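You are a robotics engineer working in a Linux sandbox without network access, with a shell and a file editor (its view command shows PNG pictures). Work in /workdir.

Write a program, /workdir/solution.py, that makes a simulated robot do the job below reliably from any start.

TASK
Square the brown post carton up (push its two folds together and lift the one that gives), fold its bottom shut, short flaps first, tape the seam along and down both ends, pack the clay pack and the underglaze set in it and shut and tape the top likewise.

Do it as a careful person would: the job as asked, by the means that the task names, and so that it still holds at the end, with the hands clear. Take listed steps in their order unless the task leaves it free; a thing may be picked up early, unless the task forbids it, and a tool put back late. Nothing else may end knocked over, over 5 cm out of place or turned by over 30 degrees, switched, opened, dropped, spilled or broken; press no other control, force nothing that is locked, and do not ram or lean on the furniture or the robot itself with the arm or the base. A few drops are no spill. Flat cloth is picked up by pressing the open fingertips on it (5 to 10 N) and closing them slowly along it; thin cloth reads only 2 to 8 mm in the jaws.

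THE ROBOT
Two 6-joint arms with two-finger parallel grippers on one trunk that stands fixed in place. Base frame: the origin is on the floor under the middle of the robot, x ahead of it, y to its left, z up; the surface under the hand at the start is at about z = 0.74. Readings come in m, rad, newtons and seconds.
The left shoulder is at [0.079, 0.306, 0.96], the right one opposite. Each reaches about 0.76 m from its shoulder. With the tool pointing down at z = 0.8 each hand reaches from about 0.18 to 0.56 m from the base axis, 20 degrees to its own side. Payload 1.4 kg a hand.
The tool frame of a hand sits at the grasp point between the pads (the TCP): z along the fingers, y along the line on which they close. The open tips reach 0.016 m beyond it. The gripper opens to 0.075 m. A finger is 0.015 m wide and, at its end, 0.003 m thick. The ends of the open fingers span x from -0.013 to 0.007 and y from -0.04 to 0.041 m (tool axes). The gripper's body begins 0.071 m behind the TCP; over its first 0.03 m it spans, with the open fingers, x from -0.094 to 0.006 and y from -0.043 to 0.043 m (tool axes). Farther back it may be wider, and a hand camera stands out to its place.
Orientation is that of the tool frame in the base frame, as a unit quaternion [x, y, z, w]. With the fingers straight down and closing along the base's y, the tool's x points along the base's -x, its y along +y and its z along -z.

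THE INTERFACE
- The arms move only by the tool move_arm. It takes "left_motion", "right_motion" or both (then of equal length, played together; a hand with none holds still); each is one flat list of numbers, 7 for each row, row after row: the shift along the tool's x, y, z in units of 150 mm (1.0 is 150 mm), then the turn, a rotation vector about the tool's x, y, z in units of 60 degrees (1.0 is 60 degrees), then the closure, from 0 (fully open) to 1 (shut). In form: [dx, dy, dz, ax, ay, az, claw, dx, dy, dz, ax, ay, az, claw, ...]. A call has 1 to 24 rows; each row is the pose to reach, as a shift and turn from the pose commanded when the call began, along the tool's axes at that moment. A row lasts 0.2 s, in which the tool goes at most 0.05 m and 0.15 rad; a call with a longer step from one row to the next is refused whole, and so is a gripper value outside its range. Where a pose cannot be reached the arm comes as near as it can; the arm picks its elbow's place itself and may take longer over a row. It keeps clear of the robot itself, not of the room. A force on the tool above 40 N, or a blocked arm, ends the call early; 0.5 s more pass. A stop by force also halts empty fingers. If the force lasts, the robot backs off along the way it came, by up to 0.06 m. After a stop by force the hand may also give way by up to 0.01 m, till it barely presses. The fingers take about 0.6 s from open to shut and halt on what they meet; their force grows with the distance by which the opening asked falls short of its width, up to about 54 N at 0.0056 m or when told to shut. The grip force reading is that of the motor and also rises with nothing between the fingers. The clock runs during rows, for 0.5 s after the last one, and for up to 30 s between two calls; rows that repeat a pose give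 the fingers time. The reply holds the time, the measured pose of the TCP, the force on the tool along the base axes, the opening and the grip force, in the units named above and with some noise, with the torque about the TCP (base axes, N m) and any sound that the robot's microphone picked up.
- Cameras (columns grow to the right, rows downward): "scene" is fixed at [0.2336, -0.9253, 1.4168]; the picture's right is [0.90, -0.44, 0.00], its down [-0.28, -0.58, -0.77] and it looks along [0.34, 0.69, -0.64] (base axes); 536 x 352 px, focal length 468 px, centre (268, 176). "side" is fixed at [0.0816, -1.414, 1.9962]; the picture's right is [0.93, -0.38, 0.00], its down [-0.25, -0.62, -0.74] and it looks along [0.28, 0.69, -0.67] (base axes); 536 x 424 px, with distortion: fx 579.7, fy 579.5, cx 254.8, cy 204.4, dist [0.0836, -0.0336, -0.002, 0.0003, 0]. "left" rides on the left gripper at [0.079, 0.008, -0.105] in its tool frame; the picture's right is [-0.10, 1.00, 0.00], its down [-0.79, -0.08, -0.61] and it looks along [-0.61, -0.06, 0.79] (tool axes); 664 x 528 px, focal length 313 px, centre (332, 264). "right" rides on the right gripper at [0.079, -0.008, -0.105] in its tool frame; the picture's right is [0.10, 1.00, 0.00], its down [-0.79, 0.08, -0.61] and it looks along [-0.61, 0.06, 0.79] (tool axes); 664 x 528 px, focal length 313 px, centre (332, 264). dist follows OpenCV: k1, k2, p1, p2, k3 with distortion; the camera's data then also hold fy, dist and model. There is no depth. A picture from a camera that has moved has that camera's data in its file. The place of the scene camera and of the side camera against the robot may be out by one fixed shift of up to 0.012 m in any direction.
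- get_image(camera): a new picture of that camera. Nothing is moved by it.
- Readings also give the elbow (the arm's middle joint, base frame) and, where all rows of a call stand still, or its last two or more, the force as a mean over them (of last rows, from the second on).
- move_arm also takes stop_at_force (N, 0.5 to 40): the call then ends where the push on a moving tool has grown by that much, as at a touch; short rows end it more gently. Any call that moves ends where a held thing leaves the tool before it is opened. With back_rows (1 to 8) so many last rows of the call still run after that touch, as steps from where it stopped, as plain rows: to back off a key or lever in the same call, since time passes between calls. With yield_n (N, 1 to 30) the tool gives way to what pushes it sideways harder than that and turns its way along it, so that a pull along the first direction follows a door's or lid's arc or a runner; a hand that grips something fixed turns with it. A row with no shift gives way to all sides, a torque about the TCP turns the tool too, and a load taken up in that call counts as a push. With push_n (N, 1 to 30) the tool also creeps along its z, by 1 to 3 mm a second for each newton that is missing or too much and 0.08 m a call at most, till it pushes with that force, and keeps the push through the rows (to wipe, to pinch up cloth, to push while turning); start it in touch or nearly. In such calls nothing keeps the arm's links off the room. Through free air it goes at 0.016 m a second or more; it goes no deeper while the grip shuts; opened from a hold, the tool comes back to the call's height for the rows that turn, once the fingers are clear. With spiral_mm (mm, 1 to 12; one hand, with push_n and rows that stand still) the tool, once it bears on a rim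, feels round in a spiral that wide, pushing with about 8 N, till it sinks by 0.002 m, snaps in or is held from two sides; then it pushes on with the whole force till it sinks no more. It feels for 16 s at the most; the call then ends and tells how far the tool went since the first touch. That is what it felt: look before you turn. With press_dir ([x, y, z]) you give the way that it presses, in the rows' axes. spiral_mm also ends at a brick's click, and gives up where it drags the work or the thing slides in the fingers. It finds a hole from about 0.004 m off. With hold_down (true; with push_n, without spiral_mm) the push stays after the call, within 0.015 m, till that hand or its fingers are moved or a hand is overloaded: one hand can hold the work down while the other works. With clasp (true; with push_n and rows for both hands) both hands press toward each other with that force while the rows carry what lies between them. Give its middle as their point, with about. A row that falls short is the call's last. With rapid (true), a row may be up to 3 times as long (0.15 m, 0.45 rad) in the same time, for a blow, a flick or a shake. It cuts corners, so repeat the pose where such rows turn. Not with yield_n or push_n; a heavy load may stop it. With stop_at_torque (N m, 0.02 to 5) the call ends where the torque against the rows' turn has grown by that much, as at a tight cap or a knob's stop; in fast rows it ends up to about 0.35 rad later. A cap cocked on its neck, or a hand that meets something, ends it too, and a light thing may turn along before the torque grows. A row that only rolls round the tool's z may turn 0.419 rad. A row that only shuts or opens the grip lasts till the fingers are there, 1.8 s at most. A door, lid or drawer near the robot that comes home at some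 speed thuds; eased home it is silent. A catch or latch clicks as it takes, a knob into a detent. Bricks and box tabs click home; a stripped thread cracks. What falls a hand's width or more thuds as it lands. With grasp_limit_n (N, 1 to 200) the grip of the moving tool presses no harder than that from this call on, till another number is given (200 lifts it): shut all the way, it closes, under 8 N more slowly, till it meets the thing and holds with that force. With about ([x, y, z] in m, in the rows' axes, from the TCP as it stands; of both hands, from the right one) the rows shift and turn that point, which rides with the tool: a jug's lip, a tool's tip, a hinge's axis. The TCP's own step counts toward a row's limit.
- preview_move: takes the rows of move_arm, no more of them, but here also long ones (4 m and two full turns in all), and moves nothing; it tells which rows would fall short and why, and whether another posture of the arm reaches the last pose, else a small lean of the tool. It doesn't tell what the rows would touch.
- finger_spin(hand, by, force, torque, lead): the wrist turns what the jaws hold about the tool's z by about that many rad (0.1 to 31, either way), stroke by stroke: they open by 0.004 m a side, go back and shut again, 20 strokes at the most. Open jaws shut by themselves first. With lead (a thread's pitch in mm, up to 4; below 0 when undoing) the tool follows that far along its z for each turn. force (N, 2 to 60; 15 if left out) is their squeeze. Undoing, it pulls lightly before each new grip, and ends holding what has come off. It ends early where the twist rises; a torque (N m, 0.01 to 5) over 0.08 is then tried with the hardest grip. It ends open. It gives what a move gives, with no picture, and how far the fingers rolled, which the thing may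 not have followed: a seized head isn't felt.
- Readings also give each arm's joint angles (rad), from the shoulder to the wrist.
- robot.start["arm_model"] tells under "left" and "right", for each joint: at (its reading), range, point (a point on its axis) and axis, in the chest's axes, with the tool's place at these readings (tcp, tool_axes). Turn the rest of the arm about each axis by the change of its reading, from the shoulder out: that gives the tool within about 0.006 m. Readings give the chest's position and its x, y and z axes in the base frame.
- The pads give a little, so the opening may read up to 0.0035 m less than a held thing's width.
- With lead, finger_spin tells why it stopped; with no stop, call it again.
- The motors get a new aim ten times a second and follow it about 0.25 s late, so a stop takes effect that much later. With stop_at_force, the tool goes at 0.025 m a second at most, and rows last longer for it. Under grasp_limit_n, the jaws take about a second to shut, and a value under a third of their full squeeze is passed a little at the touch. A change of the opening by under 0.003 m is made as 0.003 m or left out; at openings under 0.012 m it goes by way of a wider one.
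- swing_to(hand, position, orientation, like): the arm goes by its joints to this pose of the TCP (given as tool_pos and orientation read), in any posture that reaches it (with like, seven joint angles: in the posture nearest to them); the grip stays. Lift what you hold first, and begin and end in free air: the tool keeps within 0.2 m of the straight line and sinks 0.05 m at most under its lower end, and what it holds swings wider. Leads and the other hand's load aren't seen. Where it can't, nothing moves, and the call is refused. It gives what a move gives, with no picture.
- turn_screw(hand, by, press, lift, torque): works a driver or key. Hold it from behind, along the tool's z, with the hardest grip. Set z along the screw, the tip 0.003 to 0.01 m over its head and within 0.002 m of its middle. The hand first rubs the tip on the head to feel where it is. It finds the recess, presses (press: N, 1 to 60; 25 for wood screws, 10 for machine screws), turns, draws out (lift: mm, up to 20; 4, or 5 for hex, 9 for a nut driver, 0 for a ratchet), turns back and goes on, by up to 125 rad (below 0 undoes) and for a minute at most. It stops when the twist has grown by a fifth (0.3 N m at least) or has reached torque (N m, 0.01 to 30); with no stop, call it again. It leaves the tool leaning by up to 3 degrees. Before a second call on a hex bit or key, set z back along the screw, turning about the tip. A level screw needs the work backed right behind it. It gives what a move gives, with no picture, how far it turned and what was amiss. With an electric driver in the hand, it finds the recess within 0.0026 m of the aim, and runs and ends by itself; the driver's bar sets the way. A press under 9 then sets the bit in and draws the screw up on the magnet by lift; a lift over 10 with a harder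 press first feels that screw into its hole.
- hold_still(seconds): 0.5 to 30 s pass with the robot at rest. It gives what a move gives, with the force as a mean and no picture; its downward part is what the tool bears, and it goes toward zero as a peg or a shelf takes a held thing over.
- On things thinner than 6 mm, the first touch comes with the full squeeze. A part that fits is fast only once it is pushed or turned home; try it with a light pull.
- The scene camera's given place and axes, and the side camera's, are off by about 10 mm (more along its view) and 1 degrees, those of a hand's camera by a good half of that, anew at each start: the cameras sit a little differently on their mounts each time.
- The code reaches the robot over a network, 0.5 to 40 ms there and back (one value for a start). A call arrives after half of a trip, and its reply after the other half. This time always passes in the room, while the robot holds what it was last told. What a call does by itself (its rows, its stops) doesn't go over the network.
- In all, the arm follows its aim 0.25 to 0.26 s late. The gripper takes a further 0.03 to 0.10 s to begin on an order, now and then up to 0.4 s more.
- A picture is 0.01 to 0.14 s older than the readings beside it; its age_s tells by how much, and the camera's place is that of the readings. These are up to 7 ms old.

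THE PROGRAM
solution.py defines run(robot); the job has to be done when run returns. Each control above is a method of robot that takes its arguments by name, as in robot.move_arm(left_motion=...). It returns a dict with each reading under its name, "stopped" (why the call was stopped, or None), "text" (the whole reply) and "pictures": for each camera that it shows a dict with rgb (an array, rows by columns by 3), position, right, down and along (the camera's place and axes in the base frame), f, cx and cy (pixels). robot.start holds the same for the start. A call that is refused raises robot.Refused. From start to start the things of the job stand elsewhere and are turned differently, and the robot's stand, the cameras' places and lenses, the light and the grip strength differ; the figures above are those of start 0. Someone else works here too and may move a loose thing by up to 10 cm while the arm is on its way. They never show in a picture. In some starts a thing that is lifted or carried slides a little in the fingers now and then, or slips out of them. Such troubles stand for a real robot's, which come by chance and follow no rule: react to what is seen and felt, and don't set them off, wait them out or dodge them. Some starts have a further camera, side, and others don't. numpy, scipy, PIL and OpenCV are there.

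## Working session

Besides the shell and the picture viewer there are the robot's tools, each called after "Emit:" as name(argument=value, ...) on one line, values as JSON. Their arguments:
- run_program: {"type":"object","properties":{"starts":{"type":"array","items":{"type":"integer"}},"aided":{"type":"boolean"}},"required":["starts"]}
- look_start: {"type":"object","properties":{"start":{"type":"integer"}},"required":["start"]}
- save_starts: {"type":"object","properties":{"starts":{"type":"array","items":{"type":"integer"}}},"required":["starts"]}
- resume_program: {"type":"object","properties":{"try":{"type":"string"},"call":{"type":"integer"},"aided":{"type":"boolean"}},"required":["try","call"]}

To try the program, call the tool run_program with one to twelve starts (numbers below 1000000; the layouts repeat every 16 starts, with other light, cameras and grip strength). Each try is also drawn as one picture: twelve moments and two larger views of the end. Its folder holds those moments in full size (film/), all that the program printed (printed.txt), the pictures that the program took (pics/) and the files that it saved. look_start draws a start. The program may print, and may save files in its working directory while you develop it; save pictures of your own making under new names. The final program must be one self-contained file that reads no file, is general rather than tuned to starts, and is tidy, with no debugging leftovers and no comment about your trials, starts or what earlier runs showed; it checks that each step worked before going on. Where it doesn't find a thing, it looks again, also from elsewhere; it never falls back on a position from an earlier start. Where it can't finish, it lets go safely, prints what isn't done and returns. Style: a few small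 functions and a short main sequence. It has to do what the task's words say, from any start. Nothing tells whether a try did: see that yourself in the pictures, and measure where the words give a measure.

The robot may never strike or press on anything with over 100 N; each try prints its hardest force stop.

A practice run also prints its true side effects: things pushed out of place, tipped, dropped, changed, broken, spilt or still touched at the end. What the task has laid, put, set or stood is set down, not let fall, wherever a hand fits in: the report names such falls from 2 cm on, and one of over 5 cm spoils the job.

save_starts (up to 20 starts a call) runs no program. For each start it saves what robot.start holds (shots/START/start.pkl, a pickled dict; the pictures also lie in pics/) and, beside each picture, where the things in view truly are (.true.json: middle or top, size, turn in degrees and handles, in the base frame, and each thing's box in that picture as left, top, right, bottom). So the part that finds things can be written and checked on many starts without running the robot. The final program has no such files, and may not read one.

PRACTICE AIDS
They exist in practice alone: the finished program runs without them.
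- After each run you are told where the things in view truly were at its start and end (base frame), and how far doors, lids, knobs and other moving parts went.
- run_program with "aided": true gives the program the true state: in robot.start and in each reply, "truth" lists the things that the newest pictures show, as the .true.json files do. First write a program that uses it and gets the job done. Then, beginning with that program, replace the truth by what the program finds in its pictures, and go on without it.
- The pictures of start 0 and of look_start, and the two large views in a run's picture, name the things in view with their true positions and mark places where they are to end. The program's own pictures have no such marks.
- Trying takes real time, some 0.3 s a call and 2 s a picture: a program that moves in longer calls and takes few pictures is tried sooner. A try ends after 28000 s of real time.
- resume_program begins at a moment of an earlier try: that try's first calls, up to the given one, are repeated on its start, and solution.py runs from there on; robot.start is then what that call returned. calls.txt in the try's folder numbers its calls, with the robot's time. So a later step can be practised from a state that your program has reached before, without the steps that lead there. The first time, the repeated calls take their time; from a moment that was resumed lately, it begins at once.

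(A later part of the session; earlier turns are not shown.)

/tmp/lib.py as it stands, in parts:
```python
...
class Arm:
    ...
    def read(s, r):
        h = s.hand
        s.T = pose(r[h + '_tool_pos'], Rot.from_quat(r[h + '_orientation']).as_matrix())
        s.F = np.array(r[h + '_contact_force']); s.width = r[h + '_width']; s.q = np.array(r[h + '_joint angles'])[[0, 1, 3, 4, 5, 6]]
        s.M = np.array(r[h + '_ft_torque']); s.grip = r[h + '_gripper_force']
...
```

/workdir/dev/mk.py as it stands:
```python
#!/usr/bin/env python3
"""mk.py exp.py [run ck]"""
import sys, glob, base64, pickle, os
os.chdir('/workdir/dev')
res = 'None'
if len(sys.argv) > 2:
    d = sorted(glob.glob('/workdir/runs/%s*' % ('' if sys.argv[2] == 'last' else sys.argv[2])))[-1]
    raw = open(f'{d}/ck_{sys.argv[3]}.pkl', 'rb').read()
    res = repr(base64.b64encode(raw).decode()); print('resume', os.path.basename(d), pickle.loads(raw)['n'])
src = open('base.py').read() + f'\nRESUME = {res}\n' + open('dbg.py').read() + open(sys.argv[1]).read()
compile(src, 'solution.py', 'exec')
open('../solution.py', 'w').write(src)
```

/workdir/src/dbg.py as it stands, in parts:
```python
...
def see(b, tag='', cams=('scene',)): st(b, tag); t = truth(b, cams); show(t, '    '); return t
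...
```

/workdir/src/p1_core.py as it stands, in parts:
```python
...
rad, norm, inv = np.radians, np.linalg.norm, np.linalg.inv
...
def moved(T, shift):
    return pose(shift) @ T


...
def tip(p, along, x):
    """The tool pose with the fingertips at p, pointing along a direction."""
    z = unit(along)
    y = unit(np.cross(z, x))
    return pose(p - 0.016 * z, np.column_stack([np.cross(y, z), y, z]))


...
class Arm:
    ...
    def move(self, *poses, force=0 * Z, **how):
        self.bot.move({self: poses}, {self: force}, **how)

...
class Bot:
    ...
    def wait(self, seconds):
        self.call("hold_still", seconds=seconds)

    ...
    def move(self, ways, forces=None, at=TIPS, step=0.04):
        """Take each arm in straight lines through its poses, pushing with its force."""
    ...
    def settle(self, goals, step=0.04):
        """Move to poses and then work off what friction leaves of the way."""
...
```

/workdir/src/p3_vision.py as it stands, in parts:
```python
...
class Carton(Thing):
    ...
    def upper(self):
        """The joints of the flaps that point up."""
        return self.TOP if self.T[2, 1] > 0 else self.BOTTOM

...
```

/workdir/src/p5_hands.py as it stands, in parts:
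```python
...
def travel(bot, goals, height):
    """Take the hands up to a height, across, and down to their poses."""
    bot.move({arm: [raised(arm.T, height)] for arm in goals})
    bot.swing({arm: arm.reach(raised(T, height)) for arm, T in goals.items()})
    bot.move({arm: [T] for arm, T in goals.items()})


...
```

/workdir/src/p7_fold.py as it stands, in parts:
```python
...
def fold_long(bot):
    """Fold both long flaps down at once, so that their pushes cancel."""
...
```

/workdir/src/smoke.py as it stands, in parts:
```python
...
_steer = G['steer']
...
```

```bash
cd /workdir/src; cat p7_fold.py p8_tape.py; cat dbg.py smoke.py x3.py mk.py
```

```text
# ---------------------------------------------------------------- turning over and folding

def work_spot(bot, y):
    return level([max(0.45, bot.front + 0.1), y, 0], -np.pi / 2)


def tilt(angle):
    """The turn about u that tips a thing away from the robot."""
    return pose(0 * Z, rot(-angle * X))


def lying(carton):
    return abs(carton.T[2, 2]) > 0.5


def lift_by_flap(bot, spot):
    """Pinch a long flap and take the carton to a spot, where it stands with that flap up."""
    arm, carton = bot.right, bot.carton
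    upright = inv(carton.frame) @ carton.T
    first, last, rest = rad(18), rad(77), np.pi / 2
    if not lying(carton):
        upright, first = tilt(-rest) @ upright, last
    upright[:3, 3] = 0

    def place(frame, angle):
        return carton.rested(frame @ tilt(angle) @ upright)

    def hand(T, bend=0):
        return T @ inv(upright) @ pose([0.01, -0.1, 0.0765]) @ tilt(bend) @ tip(0 * Z, [-0.57, 0.82, 0], X)

    grasp, landed = hand(carton.T, first - rest * (first == last)), place(spot, rest)
    arm.claw = 0.0
    travel(bot, {arm: grasp @ pose(-0.06 * Z)}, 0.3)
    bot.settle({arm: grasp}, step=0.015)
    arm.grip(1.0)
    see(bot, f'pinch {arm.width}')
    if not 0.0005 < arm.width < 0.007:
        arm.grip(0.0)
        raise Trouble("the flap is not in the fingers")
    way = [moved(hand(place(blend(carton.frame, spot, part), first + part * (last - first))), 0.01 * Z)
           for part in np.linspace(0, 1, 9)]
    carton.T = landed
    arm.move(*way, step=0.012)
    see(bot, 'hung')
    bot.settle({arm: hand(landed, last - rest)}, step=0.006)
    see(bot, 'down')
    arm.grip(0.5)
    arm.move(arm.T @ pose(-0.06 * Z), step=0.015)


def stand_up(bot, spot):
    carton, before = bot.carton, bot.carton.T
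    until(bot, lambda: not lying(carton) and near(carton.frame, spot, 0.03, rad(8)), lambda: lift_by_flap(bot, spot),
          lambda: look(bot, carton, [0.05], [carton.T, before]), "standing the carton up")


def clasp_over(bot, splay=rad(17)):
    """Clasp the standing carton by its end walls and lay it down with its shut end away from the robot."""
    carton, spot = bot.carton, moved(work_spot(bot, 0), 0.02 * X)
    start = carton.frame @ pose([0, -0.045, carton.T[2, 3]]) @ tilt(rad(15))
    high = [spot @ pose([0, -0.02, 0.19]) @ tilt(angle) for angle in rad(np.arange(15, 106, 15))]
    hold = inv(start) @ carton.T
    landed = carton.rested(high[-1] @ hold)
    end = landed @ inv(hold)

    def hands(frames, gap=0.113):
        return {arm: [F @ tip(arm.side * gap * X, [-arm.side * np.cos(splay), np.sin(splay), 0], -Y) for F in frames]
                for arm in bot.arms}

    squeeze = {arm: -8 * arm.side * (start[:3, 0] + spot[:3, 0]) / 2 for arm in bot.arms}
    bot.left.claw = bot.right.claw = 0.3
    travel(bot, {arm: T for arm, (T,) in hands([start], 0.16).items()}, 0.26)
    bot.settle({arm: T for arm, (T,) in hands([start], 0.122).items()}, step=0.015)
    bot.move(hands([start]), squeeze, step=0.005)
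    see(bot, 'clasp')
    carton.T = landed
    bot.move(hands([moved(start, 0.03 * Z), *high, moved(end, 0.015 * Z)]), squeeze, step=0.012)
    see(bot, 'turned')
    bot.move(hands([moved(end, -0.002 * Z)]), squeeze, step=0.004)
    bot.move(hands([end], 0.12), step=0.004)
    bot.move(hands([end, moved(end, 0.15 * Z)], 0.17), step=0.02)


def lay_down(bot):
    carton, before = bot.carton, bot.carton.T
    until(bot, lambda: lying(carton), lambda: clasp_over(bot), lambda: look(bot, carton, (), [carton.T, before]),
          "laying the carton down")


def fold_short(bot):
    """Fold both short flaps in, and press them far into the carton so that they stay."""
    F = bot.carton.lid

    def hands(*points):
        return {arm: [F @ tip([arm.side * (0.11 - inward), 0, up], [-arm.side * np.cos(pitch), 0, -np.sin(pitch)], -Z)
                      for inward, up, pitch in points] for arm in bot.arms}

    arc = [(0.06 * np.sin(a) - 0.008 * np.cos(a), 0.003 + 0.06 * np.cos(a) + 0.008 * np.sin(a), rad(38) + 0.2 * a)
           for a in rad(np.arange(-30, 91, 15))]
    plunge = (0.04, -0.045, rad(68)), (0.035, -0.068, rad(68))
    bot.left.claw = bot.right.claw = 0.2
    travel(bot, {arm: T for arm, (T,) in hands((-0.06, 0.06, rad(35))).items()}, F[2, 3] + 0.12)
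    bot.move(hands(*arc), step=0.012)
    see(bot, 'short 90')
    bot.move(hands(*plunge), step=0.012)
    see(bot, 'short in')
    bot.wait(20)
    bot.move(hands(plunge[0], (0.04, 0.04, rad(68)), (-0.03, 0.13, rad(50))), step=0.02)
    bot.carton.joints[bot.carton.upper[1::2]] = rad(88)


def fold_long(bot):
    """Fold both long flaps down at once, so that their pushes cancel."""
    F = bot.carton.lid

    def hands(out, up):
        return {arm: F @ tip([0.003 * arm.side, out * arm.side, up], [-0.7 * arm.side, 0.15, -0.75], -Z) for arm in bot.arms}

    bot.left.claw = bot.right.claw = 1.0
    travel(bot, hands(0.11, 0.07), F[2, 3] + 0.13)
    bot.settle(hands(0.09, 0.07), step=0.015)
    forces = {arm: -2 * arm.side * F[:3, 1] for arm in bot.arms}
    for a in rad(np.arange(10, 91, 10)):
        goals = hands(0.078 - 0.06 * np.sin(a), 0.01 + 0.06 * np.cos(a))
        bot.move({arm: [T] for arm, T in goals.items()}, forces, step=0.012)
        for arm, T in goals.items():
            more = forces[arm] + 0.7 * arm.spring(T)
            forces[arm] = more * min(1, 14 / norm(more))
    see(bot, 'long')
    bot.wait(15)
    bot.move({arm: [hands(0.04, 0.06)[arm], hands(0.06, 0.13)[arm]] for arm in bot.arms}, step=0.012)
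    bot.carton.joints[bot.carton.upper[::2]] = rad(48)


def bends(carton, flaps):
    spread = np.r_[0.05, np.zeros(8)]
    spread[flaps] = 0.4
    return spread


def shut_flaps(bot):
    carton = bot.carton
    short, long = carton.upper[1::2], carton.upper[::2]
    until(bot, lambda: carton.joints[short].min() > rad(70), lambda: fold_short(bot),
          lambda: look(bot, carton, bends(carton, short)), "folding the short flaps")
    ck(bot, 'short')
    until(bot, lambda: carton.joints[long].min() > rad(36), lambda: fold_long(bot),
          lambda: look(bot, carton, bends(carton, long)), "folding the long flaps")


# ---------------------------------------------------------------- taping

GUN_GRIP = tip([-0.0645, -0.017, -0.02], [np.sin(0.35), 0, -np.cos(0.35)], X)


def take_gun(bot):
    """Pick the gun up. Where the wrist cannot turn far enough, the closing jaws turn the gun a little."""
    arm, gun = bot.right, bot.gun
    middle = pose(GUN_GRIP[:3, 3])
    twists = [middle @ level(0 * Z, turn) @ inv(middle) for turn in rad(np.arange(0, 41, 2))]
    twist = next((D for D in twists if arm.margin(gun.T @ D @ GUN_GRIP) > 0), twists[-1])
    pick(arm, gun, GUN_GRIP, twist)
    arm.move(raised(arm.T, 0.2))


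def return_gun(bot):
    arm, gun = bot.right, bot.gun
    travel(bot, {arm: moved(gun.T @ gun.hand, 0.06 * Z)}, 0.22)
    set_down(arm, gun.T)
    lift_off(bot, [arm])


def hold_seam(bot):
    """Press both long flaps down near their left end."""
    left, F = bot.left, bot.carton.lid
    over = lambda height: F @ tip([-0.085, 0, height], X - Z, -Z)
    left.claw = 0.0
    travel(bot, {left: over(0.1)}, F[2, 3] + 0.12)
    bot.settle({left: over(0.08)})
    left.move(over(0.04), force=-4 * Z, step=0.01)
    left.claw = 0.3
    left.move(over(0.01), over(0.002), force=-13 * Z, step=0.01)
    see(bot, 'held')
    _, aside, up = put(inv(F) @ left.T, TIPS)
    if abs(aside) > 0.02 or up > 0.019:
        raise Trouble("the long flaps did not go down")
    bot.carton.joints[bot.carton.upper] = np.pi / 2


def roll_tape(bot):
    """Roll tape up the right end wall and along the seam to beyond its middle, and tear it off."""
    arm, gun, F = bot.right, bot.gun, bot.carton.lid

    def roller(u, up, lean):
        R = rot(-rad(lean) * Y) @ np.column_stack([-Z, X, -Y])
        return F @ pose([u, 0, up], R) @ pose(-gun.ROLLER) @ gun.hand

    def roll(push, *points):
        arm.move(*(roller(*p) for p in points), force=F[:3, :3] @ push, at=put(inv(gun.hand), gun.ROLLER), step=0.008)

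    bot.swing({arm: arm.reach(roller(0.24, 0.03, -10))})
    bot.settle({arm: roller(0.15, -0.065, -10)})
    VIEWS.append(View(arm)); VIEWS[-1].keep = 1
    roll([0, 0, 0], (0.128, -0.065, -10))
    roll([-5, 0, 0], (0.124, -0.065, -10))
    rep(bot, 'wall')
    roll([-4, 0, 1.5], (0.124, -0.02, -5))
    rep(bot, 'up')
    roll([-2, 0, 1.5], (0.124, 0, 0))
    roll([-1.5, 0, -1], (0.12, 0.009, 10), (0.11, 0.0115, 20))
    rep(bot, 'top')
    roll([-1, 0, -5], (-0.03, 0.0115, 20))
    rep(bot, 'mid')
    roll([0, 0, 0], (-0.03, 0.06, 20), (-0.02, 0.13, 15))
    rep(bot, 'torn')
    arm.move(roller(0.24, 0.1, 0))


def lay_strip(bot):
    hold_seam(bot)
    take_gun(bot)
    roll_tape(bot)
    return_gun(bot)
    bot.left.move(moved(bot.left.T, 0.03 * Z), moved(bot.left.T, 0.12 * Z), step=0.015)


def turn_round(bot, spot):
    """Slide the carton half a turn round, by fingertips on two corners of its upper face."""
    carton = bot.carton
    goal = spot if heading(carton.T) > 0 else spot @ level(0 * Z, np.pi)
    foot = lambda: level(carton.lid[:3, 3] * [1, 1, 0], heading(carton.T))

    def stroke():
        rest = wrap(heading(goal) - heading(carton.T) - 2) + 2
        start, end = foot(), level(spot[:3, 3], heading(carton.T) + min(rest, rad(95)))
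        corners = [np.array([u, v, 0]) for u in (-0.092, 0.092) for v in (-0.057, 0.057)]
        corner = max(corners, key=lambda p: put(blend(start, end, 0.5), p)[1])
        steer(bot, start, end, {arm: -arm.side * corner + carton.lid[2, 3] * Z for arm in bot.arms}, 4)
        carton.T = end @ inv(start) @ carton.T

    until(bot, lambda: near(foot(), goal, 0.025, rad(6)), stroke, lambda: look(bot, carton), "turning the carton round", 6)


# ======== dev layer
import pickle, base64, time, zlib
np.set_printoptions(precision=4, suppress=True, linewidth=200)
class Proxy:
    def __init__(s, robot, n): s._r, s.n, s.start, s.Refused, s.t, s.last = robot, n, robot.start, robot.Refused, 0, robot.start
    def __getattr__(s, k):
        f = getattr(s._r, k)
        def g(*a, **kw):
            s.n += 1
            r = f(*a, **kw); s.t = r.get('time', s.t); s.seen = r
            if k != 'get_image': s.last = r
            for l in r.get('text', '').split('\n'):
                if k != 'get_image' and not l.startswith(('time', 'stops so', 'stopped in', 'left_', 'right_', 'chest', 'left joints', 'right joints')): print('NOTE', s.n, l[:200])
            return r
        return g
def begin(robot):
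    if RESUME is None: return Bot(Proxy(robot, 0))
    d = pickle.loads(zlib.decompress(base64.b64decode(RESUME))); b = Bot.__new__(Bot); b.robot = Proxy(robot, d['n']); b.__dict__.update(d['bot'])
    b.arms = b.left, b.right = Arm.__new__(Arm), Arm.__new__(Arm); b.things = []
    for c, v in d['things']:
        t = globals()[c]; t = t.__new__(t); t.__dict__.update(v); b.things.append(t)
    b.carton, b.gun, *b.packs = b.things
    for a, s in zip(b.arms, d['arms']): a.__dict__.update(s); a.bot = b; a.holds = None if s['holds'] is None else b.things[s['holds']]
    return b
def ck(b, name):
    plain = {k: v for k, v in b.__dict__.items() if k not in ('robot', 'arms', 'left', 'right', 'things', 'carton', 'gun', 'packs')}
    arms = [dict({k: v for k, v in a.__dict__.items() if k != 'bot'}, holds=None if a.holds is None else b.things.index(a.holds)) for a in b.arms]
    open(f'ck_{name}.pkl', 'wb').write(zlib.compress(pickle.dumps(dict(n=b.robot.n, bot=plain, things=[(type(t).__name__, t.__dict__) for t in b.things], arms=arms))))
    print('CK', name, b.robot.n, 't', round(b.robot.t))
def tr(r): return {t['name'].replace('brown post carton ', ''): t for t in r.get('truth', [])}
def truth(b, cams=('scene',)):
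    out = {}
    for c in cams: out.update(tr(b.robot.get_image(camera=c)))
    return out
def show(t, tag=''):
    s = str(tag) + ' '
    for n, v in sorted(t.items(), key=lambda k: k[0].split()[::-1]):
        if 'now' in v and ('flap' in n or n == 'left wall'): s += ''.join(w[0] for w in n.split())[:2] + '=%.0f ' % v['now']
    for n in ('brown post carton',):
        if n in t: v = t[n]; s += f"| {v['centre']} y{v['yaw']:.0f} t{v['tilt']} "
    print(s)
def st(b, tag=''):
    r = b.robot.last
    print(tag, *[f"{a.name[0].upper()} {(put(a.T, TIPS) * 1000).round().astype(int)} F{np.array(r[a.name + '_contact_force']).round().astype(int)}" for a in b.arms])
_reach = Arm.reach
LEAN = {}
def _logreach(s, T):
    q = _reach(s, T)
    if s.margin(T) < 0:
        d = between(T @ pose(TIPS), s.place(q) @ pose(TIPS)); k = (s.name, getattr(s.bot.robot, 'n', 0))
        LEAN[k] = max(LEAN.get(k, (0,)), (round(float(np.degrees(norm(d[3:]))), 1), round(float(norm(d[:3]) * 1000), 1), T[:3, 3].round(2).tolist(), np.degrees(s.angles(T)).round().tolist()))
    return q
Arm.reach = _logreach
_send = Bot.send
def _logsend(s, orders, **kw):
    for k, v in LEAN.items():
        if v[0] > 8 and v[2][2] < 0.2 or v[1] > 4: print('LEAN', k, v)
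    LEAN.clear(); return _send(s, orders, **kw)
Bot.send = _logsend
def dumpviews(views, name, extra=None):
    pickle.dump(([dict(hand=v.arm.name, read=v.read, png=cv2.imencode('.png', v.rgb)[1], C=v.C, f=v.f, centre=v.centre) for v in views], extra), open(name + '.pkl', 'wb'))
VIEWS = []
_vinit = View.__init__
def _loginit(s, arm):
    _vinit(s, arm); s.truth = tr(getattr(arm.bot.robot, 'seen', {})); TRUTH.update(s.truth); s.n = getattr(arm.bot.robot, 'n', 0); VIEWS.append(s)
View.__init__ = _loginit
TRUTH = {}
NAMES = {'carton': 'brown post carton', 'tape gun': 'red tape gun'}
_fit = Thing.fit
FITS = []; QUIET = False
def _f(s, views, *a, **k):
    before = (s.T.copy(), s.joints.copy()); r = _fit(s, views, *a, **k); t = {}
    for v in views: t.update(v.truth)
    g = t.get(NAMES.get(s.name, s.name), {}); p = put(s.T, -0.0765 * Z) if s.name == 'carton' else s.T[:3, 3]
    if QUIET: FITS.append((s.name, [v.n for v in views], before, (s.T, s.joints), a, t))
    elif len(views) < 20 or not r:
        print(f"fit {views[-1].n} {s.name[:6]} {int(r)} f{s.filled:.2f} s{s.sharp:.2f} {(s.T[:3, 3] * 1000).round().astype(int)} y{np.degrees(heading(s.T)):.0f}", *(['err', ((p + 0.74 * Z - g['centre']) * 1000).round().astype(int), 'y', g['yaw']] if g else []), np.degrees(s.joints).round().astype(int) if len(s.joints) else '')
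        if s.name == 'carton': show(t, '    true')
        FITS.append((s.name, [v.n for v in views], before, (s.T, s.joints), a, t))
    return r
Thing.fit = _f
def dump():
    keep = {n for f in FITS for n in f[1]}
    pickle.dump(({v.n: dict(hand=v.arm.name, read=v.read, png=cv2.imencode('.png', v.rgb)[1], C=v.C, f=v.f, centre=v.centre, grey=getattr(v.arm, 'grey', None), free=cv2.imencode('.png', v.free)[1], truth=v.truth) for v in VIEWS if v.n in keep or hasattr(v, 'keep')}, FITS), open('views.pkl', 'wb'))
def steps(b, *fs):
    try:
        for f in fs:
            f(b); ck(b, f.__name__)
    finally: dump()
def see(b, tag='', cams=('scene',)): st(b, tag); t = truth(b, cams); show(t, '    '); return t
DEV = False
def rep(b, tag):
    g = b.gun; P = b.right.T @ inv(g.hand); t = truth(b); r = b.robot.last; c = t.get('red tape gun', {}).get('centre')
    print(tag, 'roller', (put(inv(b.carton.lid) @ P, g.ROLLER) * 1000).round().astype(int), 'F', np.round(r['right_contact_force']), 'gun err', ((P[:3, 3] + 0.74 * Z - c) * 1000).round() if c else None, end=' '); show(t)
"""run ../solution.py against a kinematic stand-in; LAY=n picks the layout"""
import pickle, sys, os, zlib, numpy as np, tempfile
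G = {}; exec(open('/workdir/solution.py').read(), G); os.chdir(tempfile.mkdtemp()); globals().update({k: G[k] for k in 'level rad X Y Z'.split()})
class Fake:
    class Refused(Exception): pass
    def __init__(s):
        s.start = pickle.load(open('/workdir/shots/4/start.pkl', 'rb')); s.b = G['Bot'](s); s.r = {k: v for k, v in s.start.items() if k != 'pictures'}; s.r.update(stopped=None, text='time', time=0)
        if G.get('RESUME'):
            for a, d in zip(s.b.arms, pickle.loads(zlib.decompress(G['base64'].b64decode(G['RESUME'])))['arms']): a.sent = a.read = d['sent']; s.r[a.name + '_joint angles'] = np.insert(a.sent, 2, 0)
    def move_arm(s, **k):
        for a in s.b.arms:
            if a.name + '_motion' in k:
                rows = np.array(k[a.name + '_motion']).reshape(-1, 7); assert len(rows) <= 24; T0 = P = a.place(a.sent)
                for r in rows:
                    T = T0 @ G['screw'](r[:6] * np.repeat([0.15, np.pi / 3], 3)); d = G['between'](P, T); P = T
                    assert np.linalg.norm(d[:3]) <= 0.05 and np.linalg.norm(d[3:]) <= 0.15, d
                    a.sent = a.angles(T); a.read = np.clip(a.read, a.sent - G['FRICTION'], a.sent + G['FRICTION'])
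                s.r[a.name + '_joint angles'] = np.insert(a.read, 2, 0); s.r[a.name + '_width'] = max(0.075 * (1 - r[6]), {25: 0.048, 200: 0.022}.get(k.get('grasp_limit_n'), s.r[a.name + '_width'] if s.r[a.name + '_width'] < 0.05 else 0))
        s.r['time'] += 0.5 + 0.2 * len(rows); return dict(s.r)
    def hold_still(s, seconds): s.r['time'] += seconds; return dict(s.r)
    def swing_to(s, **k): return dict(s.r)
    def get_image(s, camera): return dict(pictures={camera: s.start['pictures'][camera]}, truth=[], text='')
def _fit(s, *a, **k):
    if len(s.joints) and s.joints[0] > 1: s.joints[0] = np.pi / 2
    return True
G['Thing'].fit = _fit
_grip = G['Arm'].grip
def grip(s, claw, limit=200):
    _grip(s, claw, limit)
    if claw == 1 and limit == 200 and s.T[2, 3] > 0.1: s.width = 0.002
G['Arm'].grip = grip
_hs = G.get('hold_seam')
def hold_seam(b):
    try: _hs(b)
    except G['Trouble']: b.carton.joints[b.carton.upper] = np.pi / 2
G['hold_seam'] = hold_seam
G['rep'] = G['see'] = lambda *a, **k: None
def bearings(b):
    L = pickle.load(open('/workdir/src/lay.pk', 'rb'))[int(os.environ.get('LAY', 0))]
    b.things = b.carton, b.gun, *b.packs = G['Carton'](), G['Gun'](), G['Pack']('clay pack', [.1, .052, .034], G['GREEN'], 3), G['Pack']('underglaze set', [.12, .045, .036], G['PURPLE'], 1.5)
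    for t, k in zip(b.things, ('brown post carton', 'red tape gun', 'clay pack', 'underglaze set')): t.T = level([*L[k][:2], t.T[2, 3]], rad(L[k][2]))
    b.front, b.left_edge = float(os.environ.get('FRONT', 0.36)), b.gun.T[1, 3] + 0.88
    for a in b.arms: a.grey = np.array([140, 150, 145.])
    b.swing({a: G['HOME'] for a in b.arms})
G['get_bearings'] = bearings
_steer = G['steer']
def steer(bot, start, end, *a):
    _steer(bot, start, end, *a); t = min(bot.things, key=lambda t: np.linalg.norm(t.T[:2, 3] - start[:2, 3])); t.T = end @ np.linalg.inv(start) @ t.T
G['steer'] = steer
f = Fake(); G['run'](f); print('smoke ok', round(f.r['time']))
def stand(b): stand_up(b, work_spot(b, -0.03))
def strip1(b): lay_strip(b); look(b, b.carton)
def turn(b): turn_round(b, work_spot(b, -0.02))
def strip2(b): lay_strip(b); look(b, b.carton)
def stand2(b): stand_up(b, work_spot(b, 0.02))
def run(robot):
    b = begin(robot)
    steps(b, stand, shut_flaps, strip1, turn, strip2, lay_down, stand2)
#!/usr/bin/env python3
"""mk.py [exp.py [run ck]]: no argument builds the final program"""
import zlib, sys, glob, base64, pickle, os
os.chdir('/workdir/src')
src = ''.join(open(f).read() for f in sorted(glob.glob('p[0-9]_*.py')))
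if len(sys.argv) > 1:
    res = 'None'
    if len(sys.argv) > 2:
        d = sorted(glob.glob('/workdir/runs/%s*' % ('' if sys.argv[2] == 'last' else sys.argv[2])))[-1]
        raw = open(f'{d}/ck_{sys.argv[3]}.pkl', 'rb').read()
        res = repr(base64.b64encode(raw).decode()); print('resume', os.path.basename(d), pickle.loads(zlib.decompress(raw))['n'])
    src += f'\nRESUME = {res}\n' + open('dbg.py').read() + open(sys.argv[1]).read()
compile(src, 'solution.py', 'exec')
open('../solution.py', 'w').write(src)
```

```bash
cd /workdir/src; python3 - <<'E'
s=open('smoke.py').read()
s=s.replace("""    _steer(bot, start, end, *a); t = min(""","""    _steer(bot, start, end, *a)
    if list(a[0].values())[0][2] > 0.08: return
    t = min(""")
open('smoke.py','w').write(s)
E
python3 mk.py x3.py 041 square_up && python3 smoke.py 2>&1 | tail -30
```

```text
resume 041_start4 145
CK stand 157 t 22
CK short 167 t 59
CK shut_flaps 185 t 93
CK strip1 234 t 180
CK turn 262 t 217
CK strip2 311 t 304
CK lay_down 326 t 335
CK stand2 338 t 357
smoke ok 357
```

Emit:
resume_program(try="041_start4", call=145, aided=true)

```text
start 4: the program crashed; ended at 460 s after 120 calls; force stops 0; side effects: none; picture: runs/048_start4/film.png
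truly, at the start (base frame, m): brown post carton middle [0.503, -0.067, 0.742], turned -91.0 degrees; clay pack middle [0.441, 0.291, 0.757], turned -136.0 degrees; brown post carton inside top [0.459, -0.066, 0.818], turned -91.0 degrees; underglaze set middle [0.432, 0.163, 0.758], turned 16.0 degrees; red tape gun middle [0.511, -0.511, 0.769], turned 27.0 degrees; brown post carton left bottom flap middle [0.419, -0.03, 0.748], turned to 0.0 degrees (shut 90.0, open 0.0); brown post carton front bottom flap middle [0.415, -0.065, 0.742], turned to 0.0 degrees (shut 90.0, open 0.0); brown post carton left wall middle [0.504, -0.032, 0.748], turned to 2.0 degrees (shut 90.0, open 0.0); brown post carton right bottom flap middle [0.414, -0.25, 0.744], turned to -0.0 degrees (shut 90.0, open 0.0); brown post carton back bottom flap middle [0.411, -0.215, 0.751], turned to 0.0 degrees (shut 90.0, open 0.0); brown post carton right wall middle [0.499, -0.252, 0.744], turned to 2.0 degrees (shut 90.0, open 0.0); brown post carton left top flap middle [0.589, -0.034, 0.748], turned to 0.0 degrees (shut 90.0, open 0.0); brown post carton back wall middle [0.5, -0.217, 0.751], turned to 178.0 degrees (shut 90.0, open 0.0); brown post carton front top flap middle [0.592, -0.069, 0.742], turned to 0.0 degrees (shut 90.0, open 0.0); cloths class drawer middle [0.434, -0.892, 1.005], slid to 0.0 (shut 0.0, open 0.176); kidneys class drawer middle [0.434, -0.892, 0.897], slid to 0.0 (shut 0.0, open 0.176)
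truly, at the end (base frame, m): brown post carton middle [0.314, -0.018, 0.866], turned -101.0 degrees; clay pack middle [0.502, 0.359, 0.757], turned 180.0 degrees; brown post carton inside top [0.389, -0.032, 0.911], turned -101.0 degrees; underglaze set middle [0.374, 0.36, 0.758], turned 0.0 degrees; brown post carton right bottom flap middle [0.376, -0.106, 0.915], turned to 87.9 degrees (shut 90.0, open 0.0); brown post carton right wall middle [0.368, -0.144, 0.866], turned to 88.8 degrees (shut 90.0, open 0.0); brown post carton left bottom flap middle [0.402, 0.039, 0.915], turned to 88.0 degrees (shut 90.0, open 0.0); brown post carton left wall middle [0.41, 0.076, 0.866], turned to 88.8 degrees (shut 90.0, open 0.0); brown post carton front bottom flap middle [0.342, -0.023, 0.943], turned to 47.6 degrees (shut 90.0, open 0.0); brown post carton back bottom flap middle [0.449, -0.047, 0.952], turned to 23.8 degrees (shut 90.0, open 0.0); brown post carton right top flap middle [0.368, -0.144, 0.782], turned to -0.0 degrees (shut 90.0, open 0.0); brown post carton left top flap middle [0.41, 0.076, 0.782], turned to -0.0 degrees (shut 90.0, open 0.0); brown post carton back wall middle [0.464, -0.049, 0.866], turned to 91.2 degrees (shut 90.0, open 0.0); brown post carton front top flap middle [0.315, -0.018, 0.778], turned to 1.6 degrees (shut 90.0, open 0.0); brown post carton back top flap middle [0.465, -0.049, 0.778], turned to -0.4 degrees (shut 90.0, open 0.0); red tape gun middle [0.511, -0.511, 0.769], turned 27.0 degrees
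truly, parts that move: brown post carton left bottom flap turns from 90 (shut) to 0 (open) degrees: 0 at the start, -0.4 to 145.1 on the way, 88 at the end; brown post carton front bottom flap turns from 90 (shut) to 0 (open) degrees: 0 at the start, 0 to 81.5 on the way, 47.6 at the end; brown post carton left wall turns from 90 (shut) to 0 (open) degrees: 2 at the start, 2 to 92.2 on the way, 88.8 at the end; brown post carton right bottom flap turns from 90 (shut) to 0 (open) degrees: -0 at the start, -0 to 145 on the way, 87.9 at the end; brown post carton back bottom flap turns from 90 (shut) to 0 (open) degrees: 0 at the start, -10.8 to 43.8 on the way, 23.8 at the end; brown post carton right wall turns from 90 (shut) to 0 (open) degrees: 2 at the start, 2 to 92.2 on the way, 88.8 at the end; brown post carton left top flap turns from 90 (shut) to 0 (open) degrees: 0 at the start, 0 to 0 on the way, -0 at the end; brown post carton back wall turns from 90 (shut) to 0 (open) degrees: 178 at the start, 87.8 to 178 on the way, 91.2 at the end
377, -0.04, 0.866] y-90 t90 
CK short 177 t 295
long L [435 -33 194] F[-8  3  4] R [488 -40 203] F[15 -4 11]
     bb=42 fb=80 lb=89 rb=89 bt=-4 ft=9 lt=-0 rt=-0 lw=88 | [0.361, -0.033, 0.866] y-95 t90 
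fit 199 carton 1 f0.96 s0.52 [433 -29 127] y-96 err [-1  8  1] y -97.0 [85 36 89 27 89  0  0  0  0]
    true bb=24 fb=48 lb=88 rb=88 bt=-0 ft=2 lt=-0 rt=-0 lw=88 | [0.358, -0.029, 0.866] y-97 t90 
long L [404 -34 196] F[-15   5   5] R [475 -47 202] F[14 -6  4]
     bb=38 fb=77 lb=89 rb=88 bt=-1 ft=3 lt=-0 rt=-0 lw=88 | [0.345, -0.027, 0.866] y-96 t90 
fit 221 carton 1 f0.96 s0.65 [418 -32 127] y-97 err [-2  3  1] y -97.0 [88 48 89 27 89  0  0  0  0]
    true bb=24 fb=48 lb=88 rb=88 bt=-0 ft=2 lt=-0 rt=-0 lw=88 | [0.344, -0.026, 0.866] y-97 t90 
long L [391 -32 196] F[-15   6   5] R [459 -48 202] F[14 -8  4]
     bb=38 fb=77 lb=89 rb=88 bt=-2 ft=3 lt=-0 rt=-0 lw=88 | [0.329, -0.023, 0.866] y-98 t90 
fit 243 carton 1 f0.96 s0.53 [406 -22 127] y-99 err [ 2 12  1] y -99.0 [84 36 89 27 89  0  0  0  0]
    true bb=24 fb=48 lb=88 rb=88 bt=-0 ft=2 lt=-0 rt=-0 lw=88 | [0.328, -0.022, 0.866] y-99 t90 
long L [378 -25 195] F[-11   6   7] R [446 -43 201] F[16 -5  3]
     bb=38 fb=79 lb=89 rb=89 bt=-2 ft=3 lt=-0 rt=-0 lw=88 | [0.316, -0.02, 0.866] y-99 t90 
fit 265 carton 1 f0.97 s0.59 [389 -21 127] y-102 err [ 0 12  1] y -101.0 [85 49 89 26 89  0  0  0  0]
    true bb=24 fb=48 lb=88 rb=88 bt=-0 ft=2 lt=-0 rt=-0 lw=89 | [0.314, -0.018, 0.866] y-101 t90 
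Traceback (most recent call last):
  File "solution.py", line 1267, in run
    steps(b, stand, shut_flaps, strip1, turn, strip2, lay_down, stand2)
    ~~~~~^^^^^^^^^^^^^^^^^^^^^^^^^^^^^^^^^^^^^^^^^^^^^^^^^^^^^^^^^^^^^^
  File "solution.py", line 1253, in steps
    f(b); ck(b, f.__name__)
    ~^^^
  File "solution.py", line 1067, in shut_flaps
    until(bot, lambda: carton.joints[long].min() > rad(36), lambda: fold_long(bot),
    ~~~~~^^^^^^^^^^^^^^^^^^^^^^^^^^^^^^^^^^^^^^^^^^^^^^^^^^^^^^^^^^^^^^^^^^^^^^^^^^
  File "solution.py", line 825, in until
    raise Trouble(f"{what} did not work")
<run_path>.Trouble: folding the long flaps did not work
```

```bash
cd /workdir; head -40 runs/048_start4/printed.txt; ls runs/048_start4 runs/048_start4/pics | head -70; cat dev/mon.py
```

```text
pinch 0.0027 L [279 177 312] F[0 0 1] R [387 -59 173] F[2 1 1]
     bb=-11 fb=0 lb=-0 rb=-0 bt=0 ft=3 lt=0 rt=-0 lw=89 | [0.479, -0.052, 0.745] y-90 t3 
hung L [279 177 312] F[ 0 -1  0] R [500 -40 261] F[-4 -2 -3]
     bb=-1 fb=0 lb=-0 rb=-0 bt=0 ft=1 lt=0 rt=-0 lw=88 | [0.375, -0.034, 0.867] y-90 t76 
down L [279 177 312] F[0 0 0] R [530 -37 229] F[ 2 -1  4]
     bb=12 fb=0 lb=-0 rb=-0 bt=0 ft=6 lt=0 rt=-0 lw=92 | [0.393, -0.038, 0.866] y-91 t88 
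fit 165 carton 1 f0.97 s0.65 [450 -37 127] y-91 err [1 2 1] y -91.0 [89  0  0  0  0  0  0  0  0]
    true bb=1 fb=0 lb=-0 rb=-0 ft=1 lt=0 rt=-0 lw=88 | [0.373, -0.038, 0.866] y-91 t90 
CK stand 165 t 255
short 90 L [450   9 205] F[0 0 4] R [449 -93 199] F[ 0 -2  4]
     bb=1 fb=0 lb=64 rb=67 bt=1 ft=0 lt=0 rt=-0 lw=88 | [0.377, -0.04, 0.866] y-90 t90 
short in L [451  23 119] F[ 1 -3  2] R [ 449 -101  117] F[-1  2  3]
     bb=1 fb=0 lb=143 rb=143 bt=1 ft=0 lt=-0 rt=-0 lw=88 | [0.377, -0.04, 0.866] y-90 t90 
fit 177 carton 1 f0.96 s0.66 [453 -36 127] y-90 err [0 4 1] y -90.0 [89  0 89  0 89  0  0  0  0]
    true bb=1 fb=0 lb=88 rb=88 ft=0 lt=-0 rt=-0 lw=89 | [0.377, -0.04, 0.866] y-90 t90 
CK short 177 t 295
long L [435 -33 194] F[-8  3  4] R [488 -40 203] F[15 -4 11]
     bb=42 fb=80 lb=89 rb=89 bt=-4 ft=9 lt=-0 rt=-0 lw=88 | [0.361, -0.033, 0.866] y-95 t90 
fit 199 carton 1 f0.96 s0.52 [433 -29 127] y-96 err [-1  8  1] y -97.0 [85 36 89 27 89  0  0  0  0]
    true bb=24 fb=48 lb=88 rb=88 bt=-0 ft=2 lt=-0 rt=-0 lw=88 | [0.358, -0.029, 0.866] y-97 t90 
long L [404 -34 196] F[-15   5   5] R [475 -47 202] F[14 -6  4]
     bb=38 fb=77 lb=89 rb=88 bt=-1 ft=3 lt=-0 rt=-0 lw=88 | [0.345, -0.027, 0.866] y-96 t90 
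fit 221 carton 1 f0.96 s0.65 [418 -32 127] y-97 err [-2  3  1] y -97.0 [88 48 89 27 89  0  0  0  0]
    true bb=24 fb=48 lb=88 rb=88 bt=-0 ft=2 lt=-0 rt=-0 lw=88 | [0.344, -0.026, 0.866] y-97 t90 
long L [391 -32 196] F[-15   6   5] R [459 -48 202] F[14 -8  4]
     bb=38 fb=77 lb=89 rb=88 bt=-2 ft=3 lt=-0 rt=-0 lw=88 | [0.329, -0.023, 0.866] y-98 t90 
fit 243 carton 1 f0.96 s0.53 [406 -22 127] y-99 err [ 2 12  1] y -99.0 [84 36 89 27 89  0  0  0  0]
    true bb=24 fb=48 lb=88 rb=88 bt=-0 ft=2 lt=-0 rt=-0 lw=88 | [0.328, -0.022, 0.866] y-99 t90 
long L [378 -25 195] F[-11   6   7] R [446 -43 201] F[16 -5  3]
     bb=38 fb=79 lb=89 rb=89 bt=-2 ft=3 lt=-0 rt=-0 lw=88 | [0.316, -0.02, 0.866] y-99 t90 
fit 265 carton 1 f0.97 s0.59 [389 -21 127] y-102 err [ 0 12  1] y -101.0 [85 49 89 26 89  0  0  0  0]
    true bb=24 fb=48 lb=88 rb=88 bt=-0 ft=2 lt=-0 rt=-0 lw=89 | [0.314, -0.018, 0.866] y-101 t90 
Traceback (most recent call last):
  File "solution.py", line 1267, in run
    steps(b, stand, shut_flaps, strip1, turn, strip2, lay_down, stand2)
    ~~~~~^^^^^^^^^^^^^^^^^^^^^^^^^^^^^^^^^^^^^^^^^^^^^^^^^^^^^^^^^^^^^^
runs/048_start4:
calls.txt
ck_short.pkl
ck_stand.pkl
film
film.png
pics
printed.txt
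solution.py
views.pkl

runs/048_start4/pics:
171_right.json
171_right.png
179_scene.json
179_scene.png
181_scene.json
181_scene.png
186_scene.json
186_scene.png
190_left.json
190_left.png
191_right.json
191_right.png
197_scene.json
197_scene.png
199_scene.json
199_scene.png
204_left.json
204_left.png
205_right.json
205_right.png
223_scene.json
223_scene.png
228_left.json
228_left.png
229_right.json
229_right.png
247_scene.json
247_scene.png
252_left.json
252_left.png
253_right.json
253_right.png
271_scene.json
271_scene.png
276_left.json
276_left.png
277_right.json
277_right.png
294_scene.json
294_scene.png
298_left.json
298_left.png
299_right.json
299_right.png
#!/usr/bin/env python3
"""mon.py run_dir|last pattern[,pattern] [cols] [scale] : montage to v/a.png"""
import sys, glob, cv2, numpy as np, os
d = sys.argv[1]
if d == 'last': d = sorted(glob.glob('/workdir/runs/*'))[-1]
elif not os.path.isdir(d): d = sorted(glob.glob('/workdir/runs/%s*' % d))[-1]
fs = []
for p in sys.argv[2].split(','):
    sl = slice(None)
    if '@' in p:
        p, s = p.split('@'); sl = slice(*[int(x) if x else None for x in s.split(':')])
    fs += sorted(glob.glob(f'{d}/{p}.png') or glob.glob(f'{d}/pics/*{p}.png'))[sl]
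cols = int(sys.argv[3]) if len(sys.argv) > 3 else 3
sc = float(sys.argv[4]) if len(sys.argv) > 4 else 1
crop = [int(x) for x in sys.argv[5].split(',')] if len(sys.argv) > 5 else None
ims = []
for f in fs:
    im = cv2.imread(f)
    if crop: im = im[crop[1]:crop[3], crop[0]:crop[2]]
    im = cv2.resize(im, None, fx=sc, fy=sc, interpolation=cv2.INTER_AREA if sc < 1 else cv2.INTER_CUBIC)
    cv2.putText(im, os.path.basename(f)[:-4], (3, 14), 0, 0.5, (0, 255, 255), 1); ims.append(im)
h = max(i.shape[0] for i in ims); w = max(i.shape[1] for i in ims)
cols = min(cols, len(ims))
out = np.zeros((h * ((len(ims) + cols - 1) // cols), w * cols, 3), np.uint8)
for k, i in enumerate(ims): out[k // cols * h:k // cols * h + i.shape[0], k % cols * w:k % cols * w + i.shape[1]] = i
cv2.imwrite('/workdir/v/a.png', out); print(d, len(ims), out.shape)
```

View /workdir/runs/048_start4/film.png

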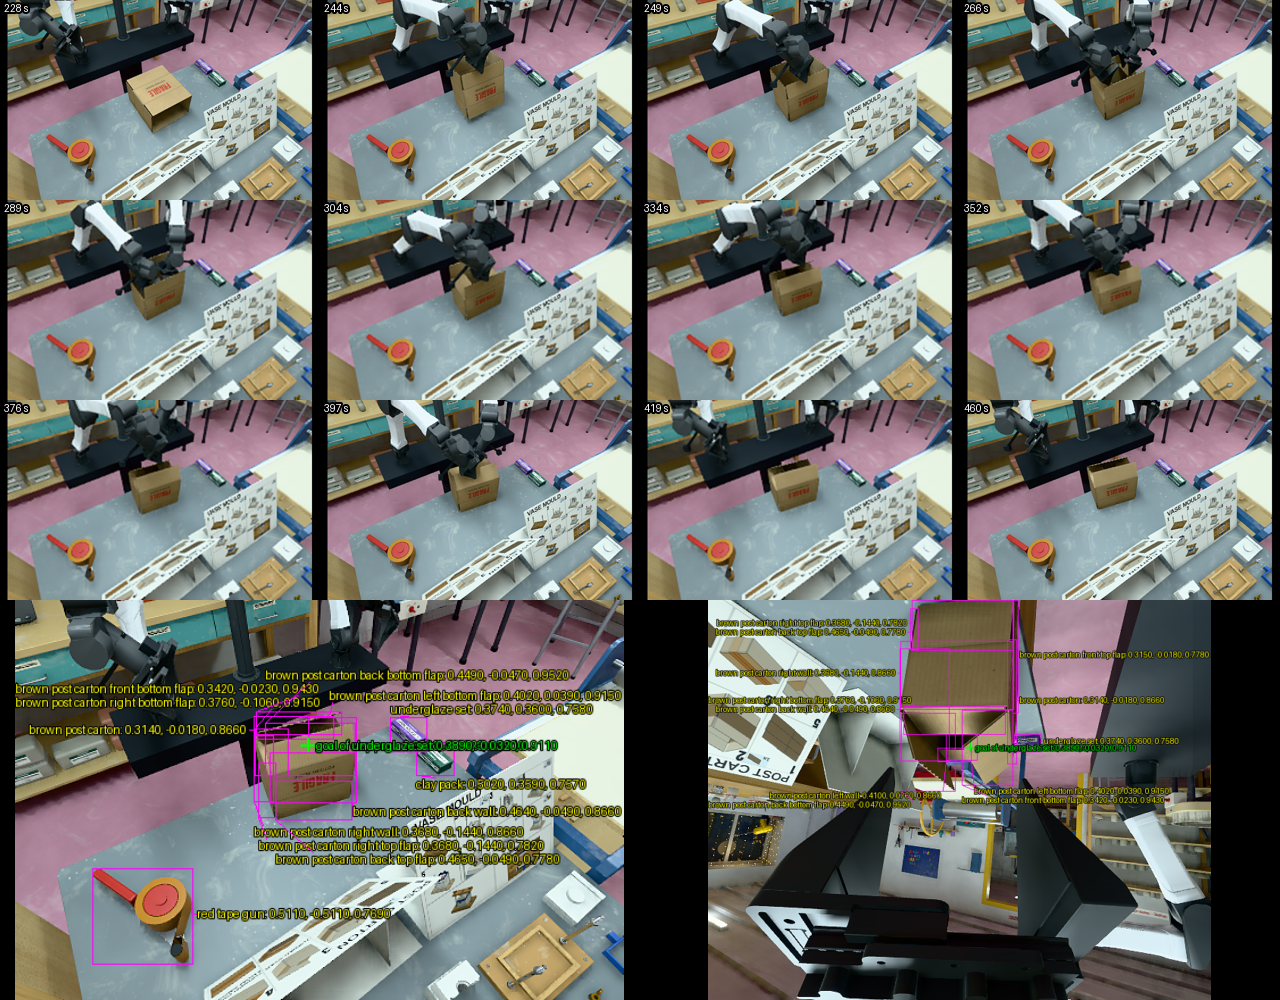

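```bash
cd /workdir/src; python3 - <<'E'
s=open('p7_fold.py').read()
a=s.index('def fold_long'); b=s.index('def bends')
s=s[:a]+'''def fold_long(bot):
    """Bend both long flaps at once, so that their pushes cancel; then press them down one after the other."""
    F = bot.carton.lid

    def hand(arm, angle, gap=0):
        out = 0.078 - 0.05 * np.sin(angle) + (0.011 + 0.005 * arm.side + gap) * np.cos(angle)
        up = 0.005 + 0.05 * np.cos(angle) + gap * np.sin(angle)
        return F @ tip([0.005 * arm.side, out * arm.side, up], [-0.7 * arm.side, 0.3 - 0.15 * arm.side, -0.75], -Z)

    def bend(arms, *angles):
        for angle in rad(angles):
            pushes = {arm: -(1.5 + 3 * angle) * (arm.side * np.cos(angle) * F[:3, 1] + np.sin(angle) * Z) for arm in arms}
            bot.move({arm: [hand(arm, angle)] for arm in arms}, pushes, step=0.01)

    bot.left.claw = bot.right.claw = 1.0
    travel(bot, {arm: hand(arm, 0, 0.025) for arm in bot.arms}, F[2, 3] + 0.13)
    bot.settle({arm: hand(arm, 0, 0.004) for arm in bot.arms}, step=0.015)
    bend(bot.arms, 20, 40)
    see(bot, 'long 40')
    for arm in bot.arms:
        bend([arm], 60, 80)
        arm.move(hand(arm, np.pi / 2), force=-11 * Z, step=0.01)
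        see(bot, 'long')
    bot.wait(15)
    bot.move({arm: [hand(arm, rad(60)), hand(arm, rad(30), 0.01), moved(hand(arm, rad(30), 0.02), 0.08 * Z)]
              for arm in bot.arms}, step=0.012)
    bot.carton.joints[bot.carton.upper[::2]] = rad(52)


'''+s[b:]
open('p7_fold.py','w').write(s)
E
sed -i 's/steps(b, stand, shut_flaps/steps(b, shut_flaps/' x3.py; python3 mk.py x3.py 048 short && python3 smoke.py 2>&1 | tail -30
```

```text
resume 048_start4 177
CK short 177 t 0
CK shut_flaps 194 t 39
CK strip1 243 t 126
CK turn 271 t 163
CK strip2 320 t 249
CK lay_down 335 t 280
CK stand2 347 t 302
smoke ok 302
```

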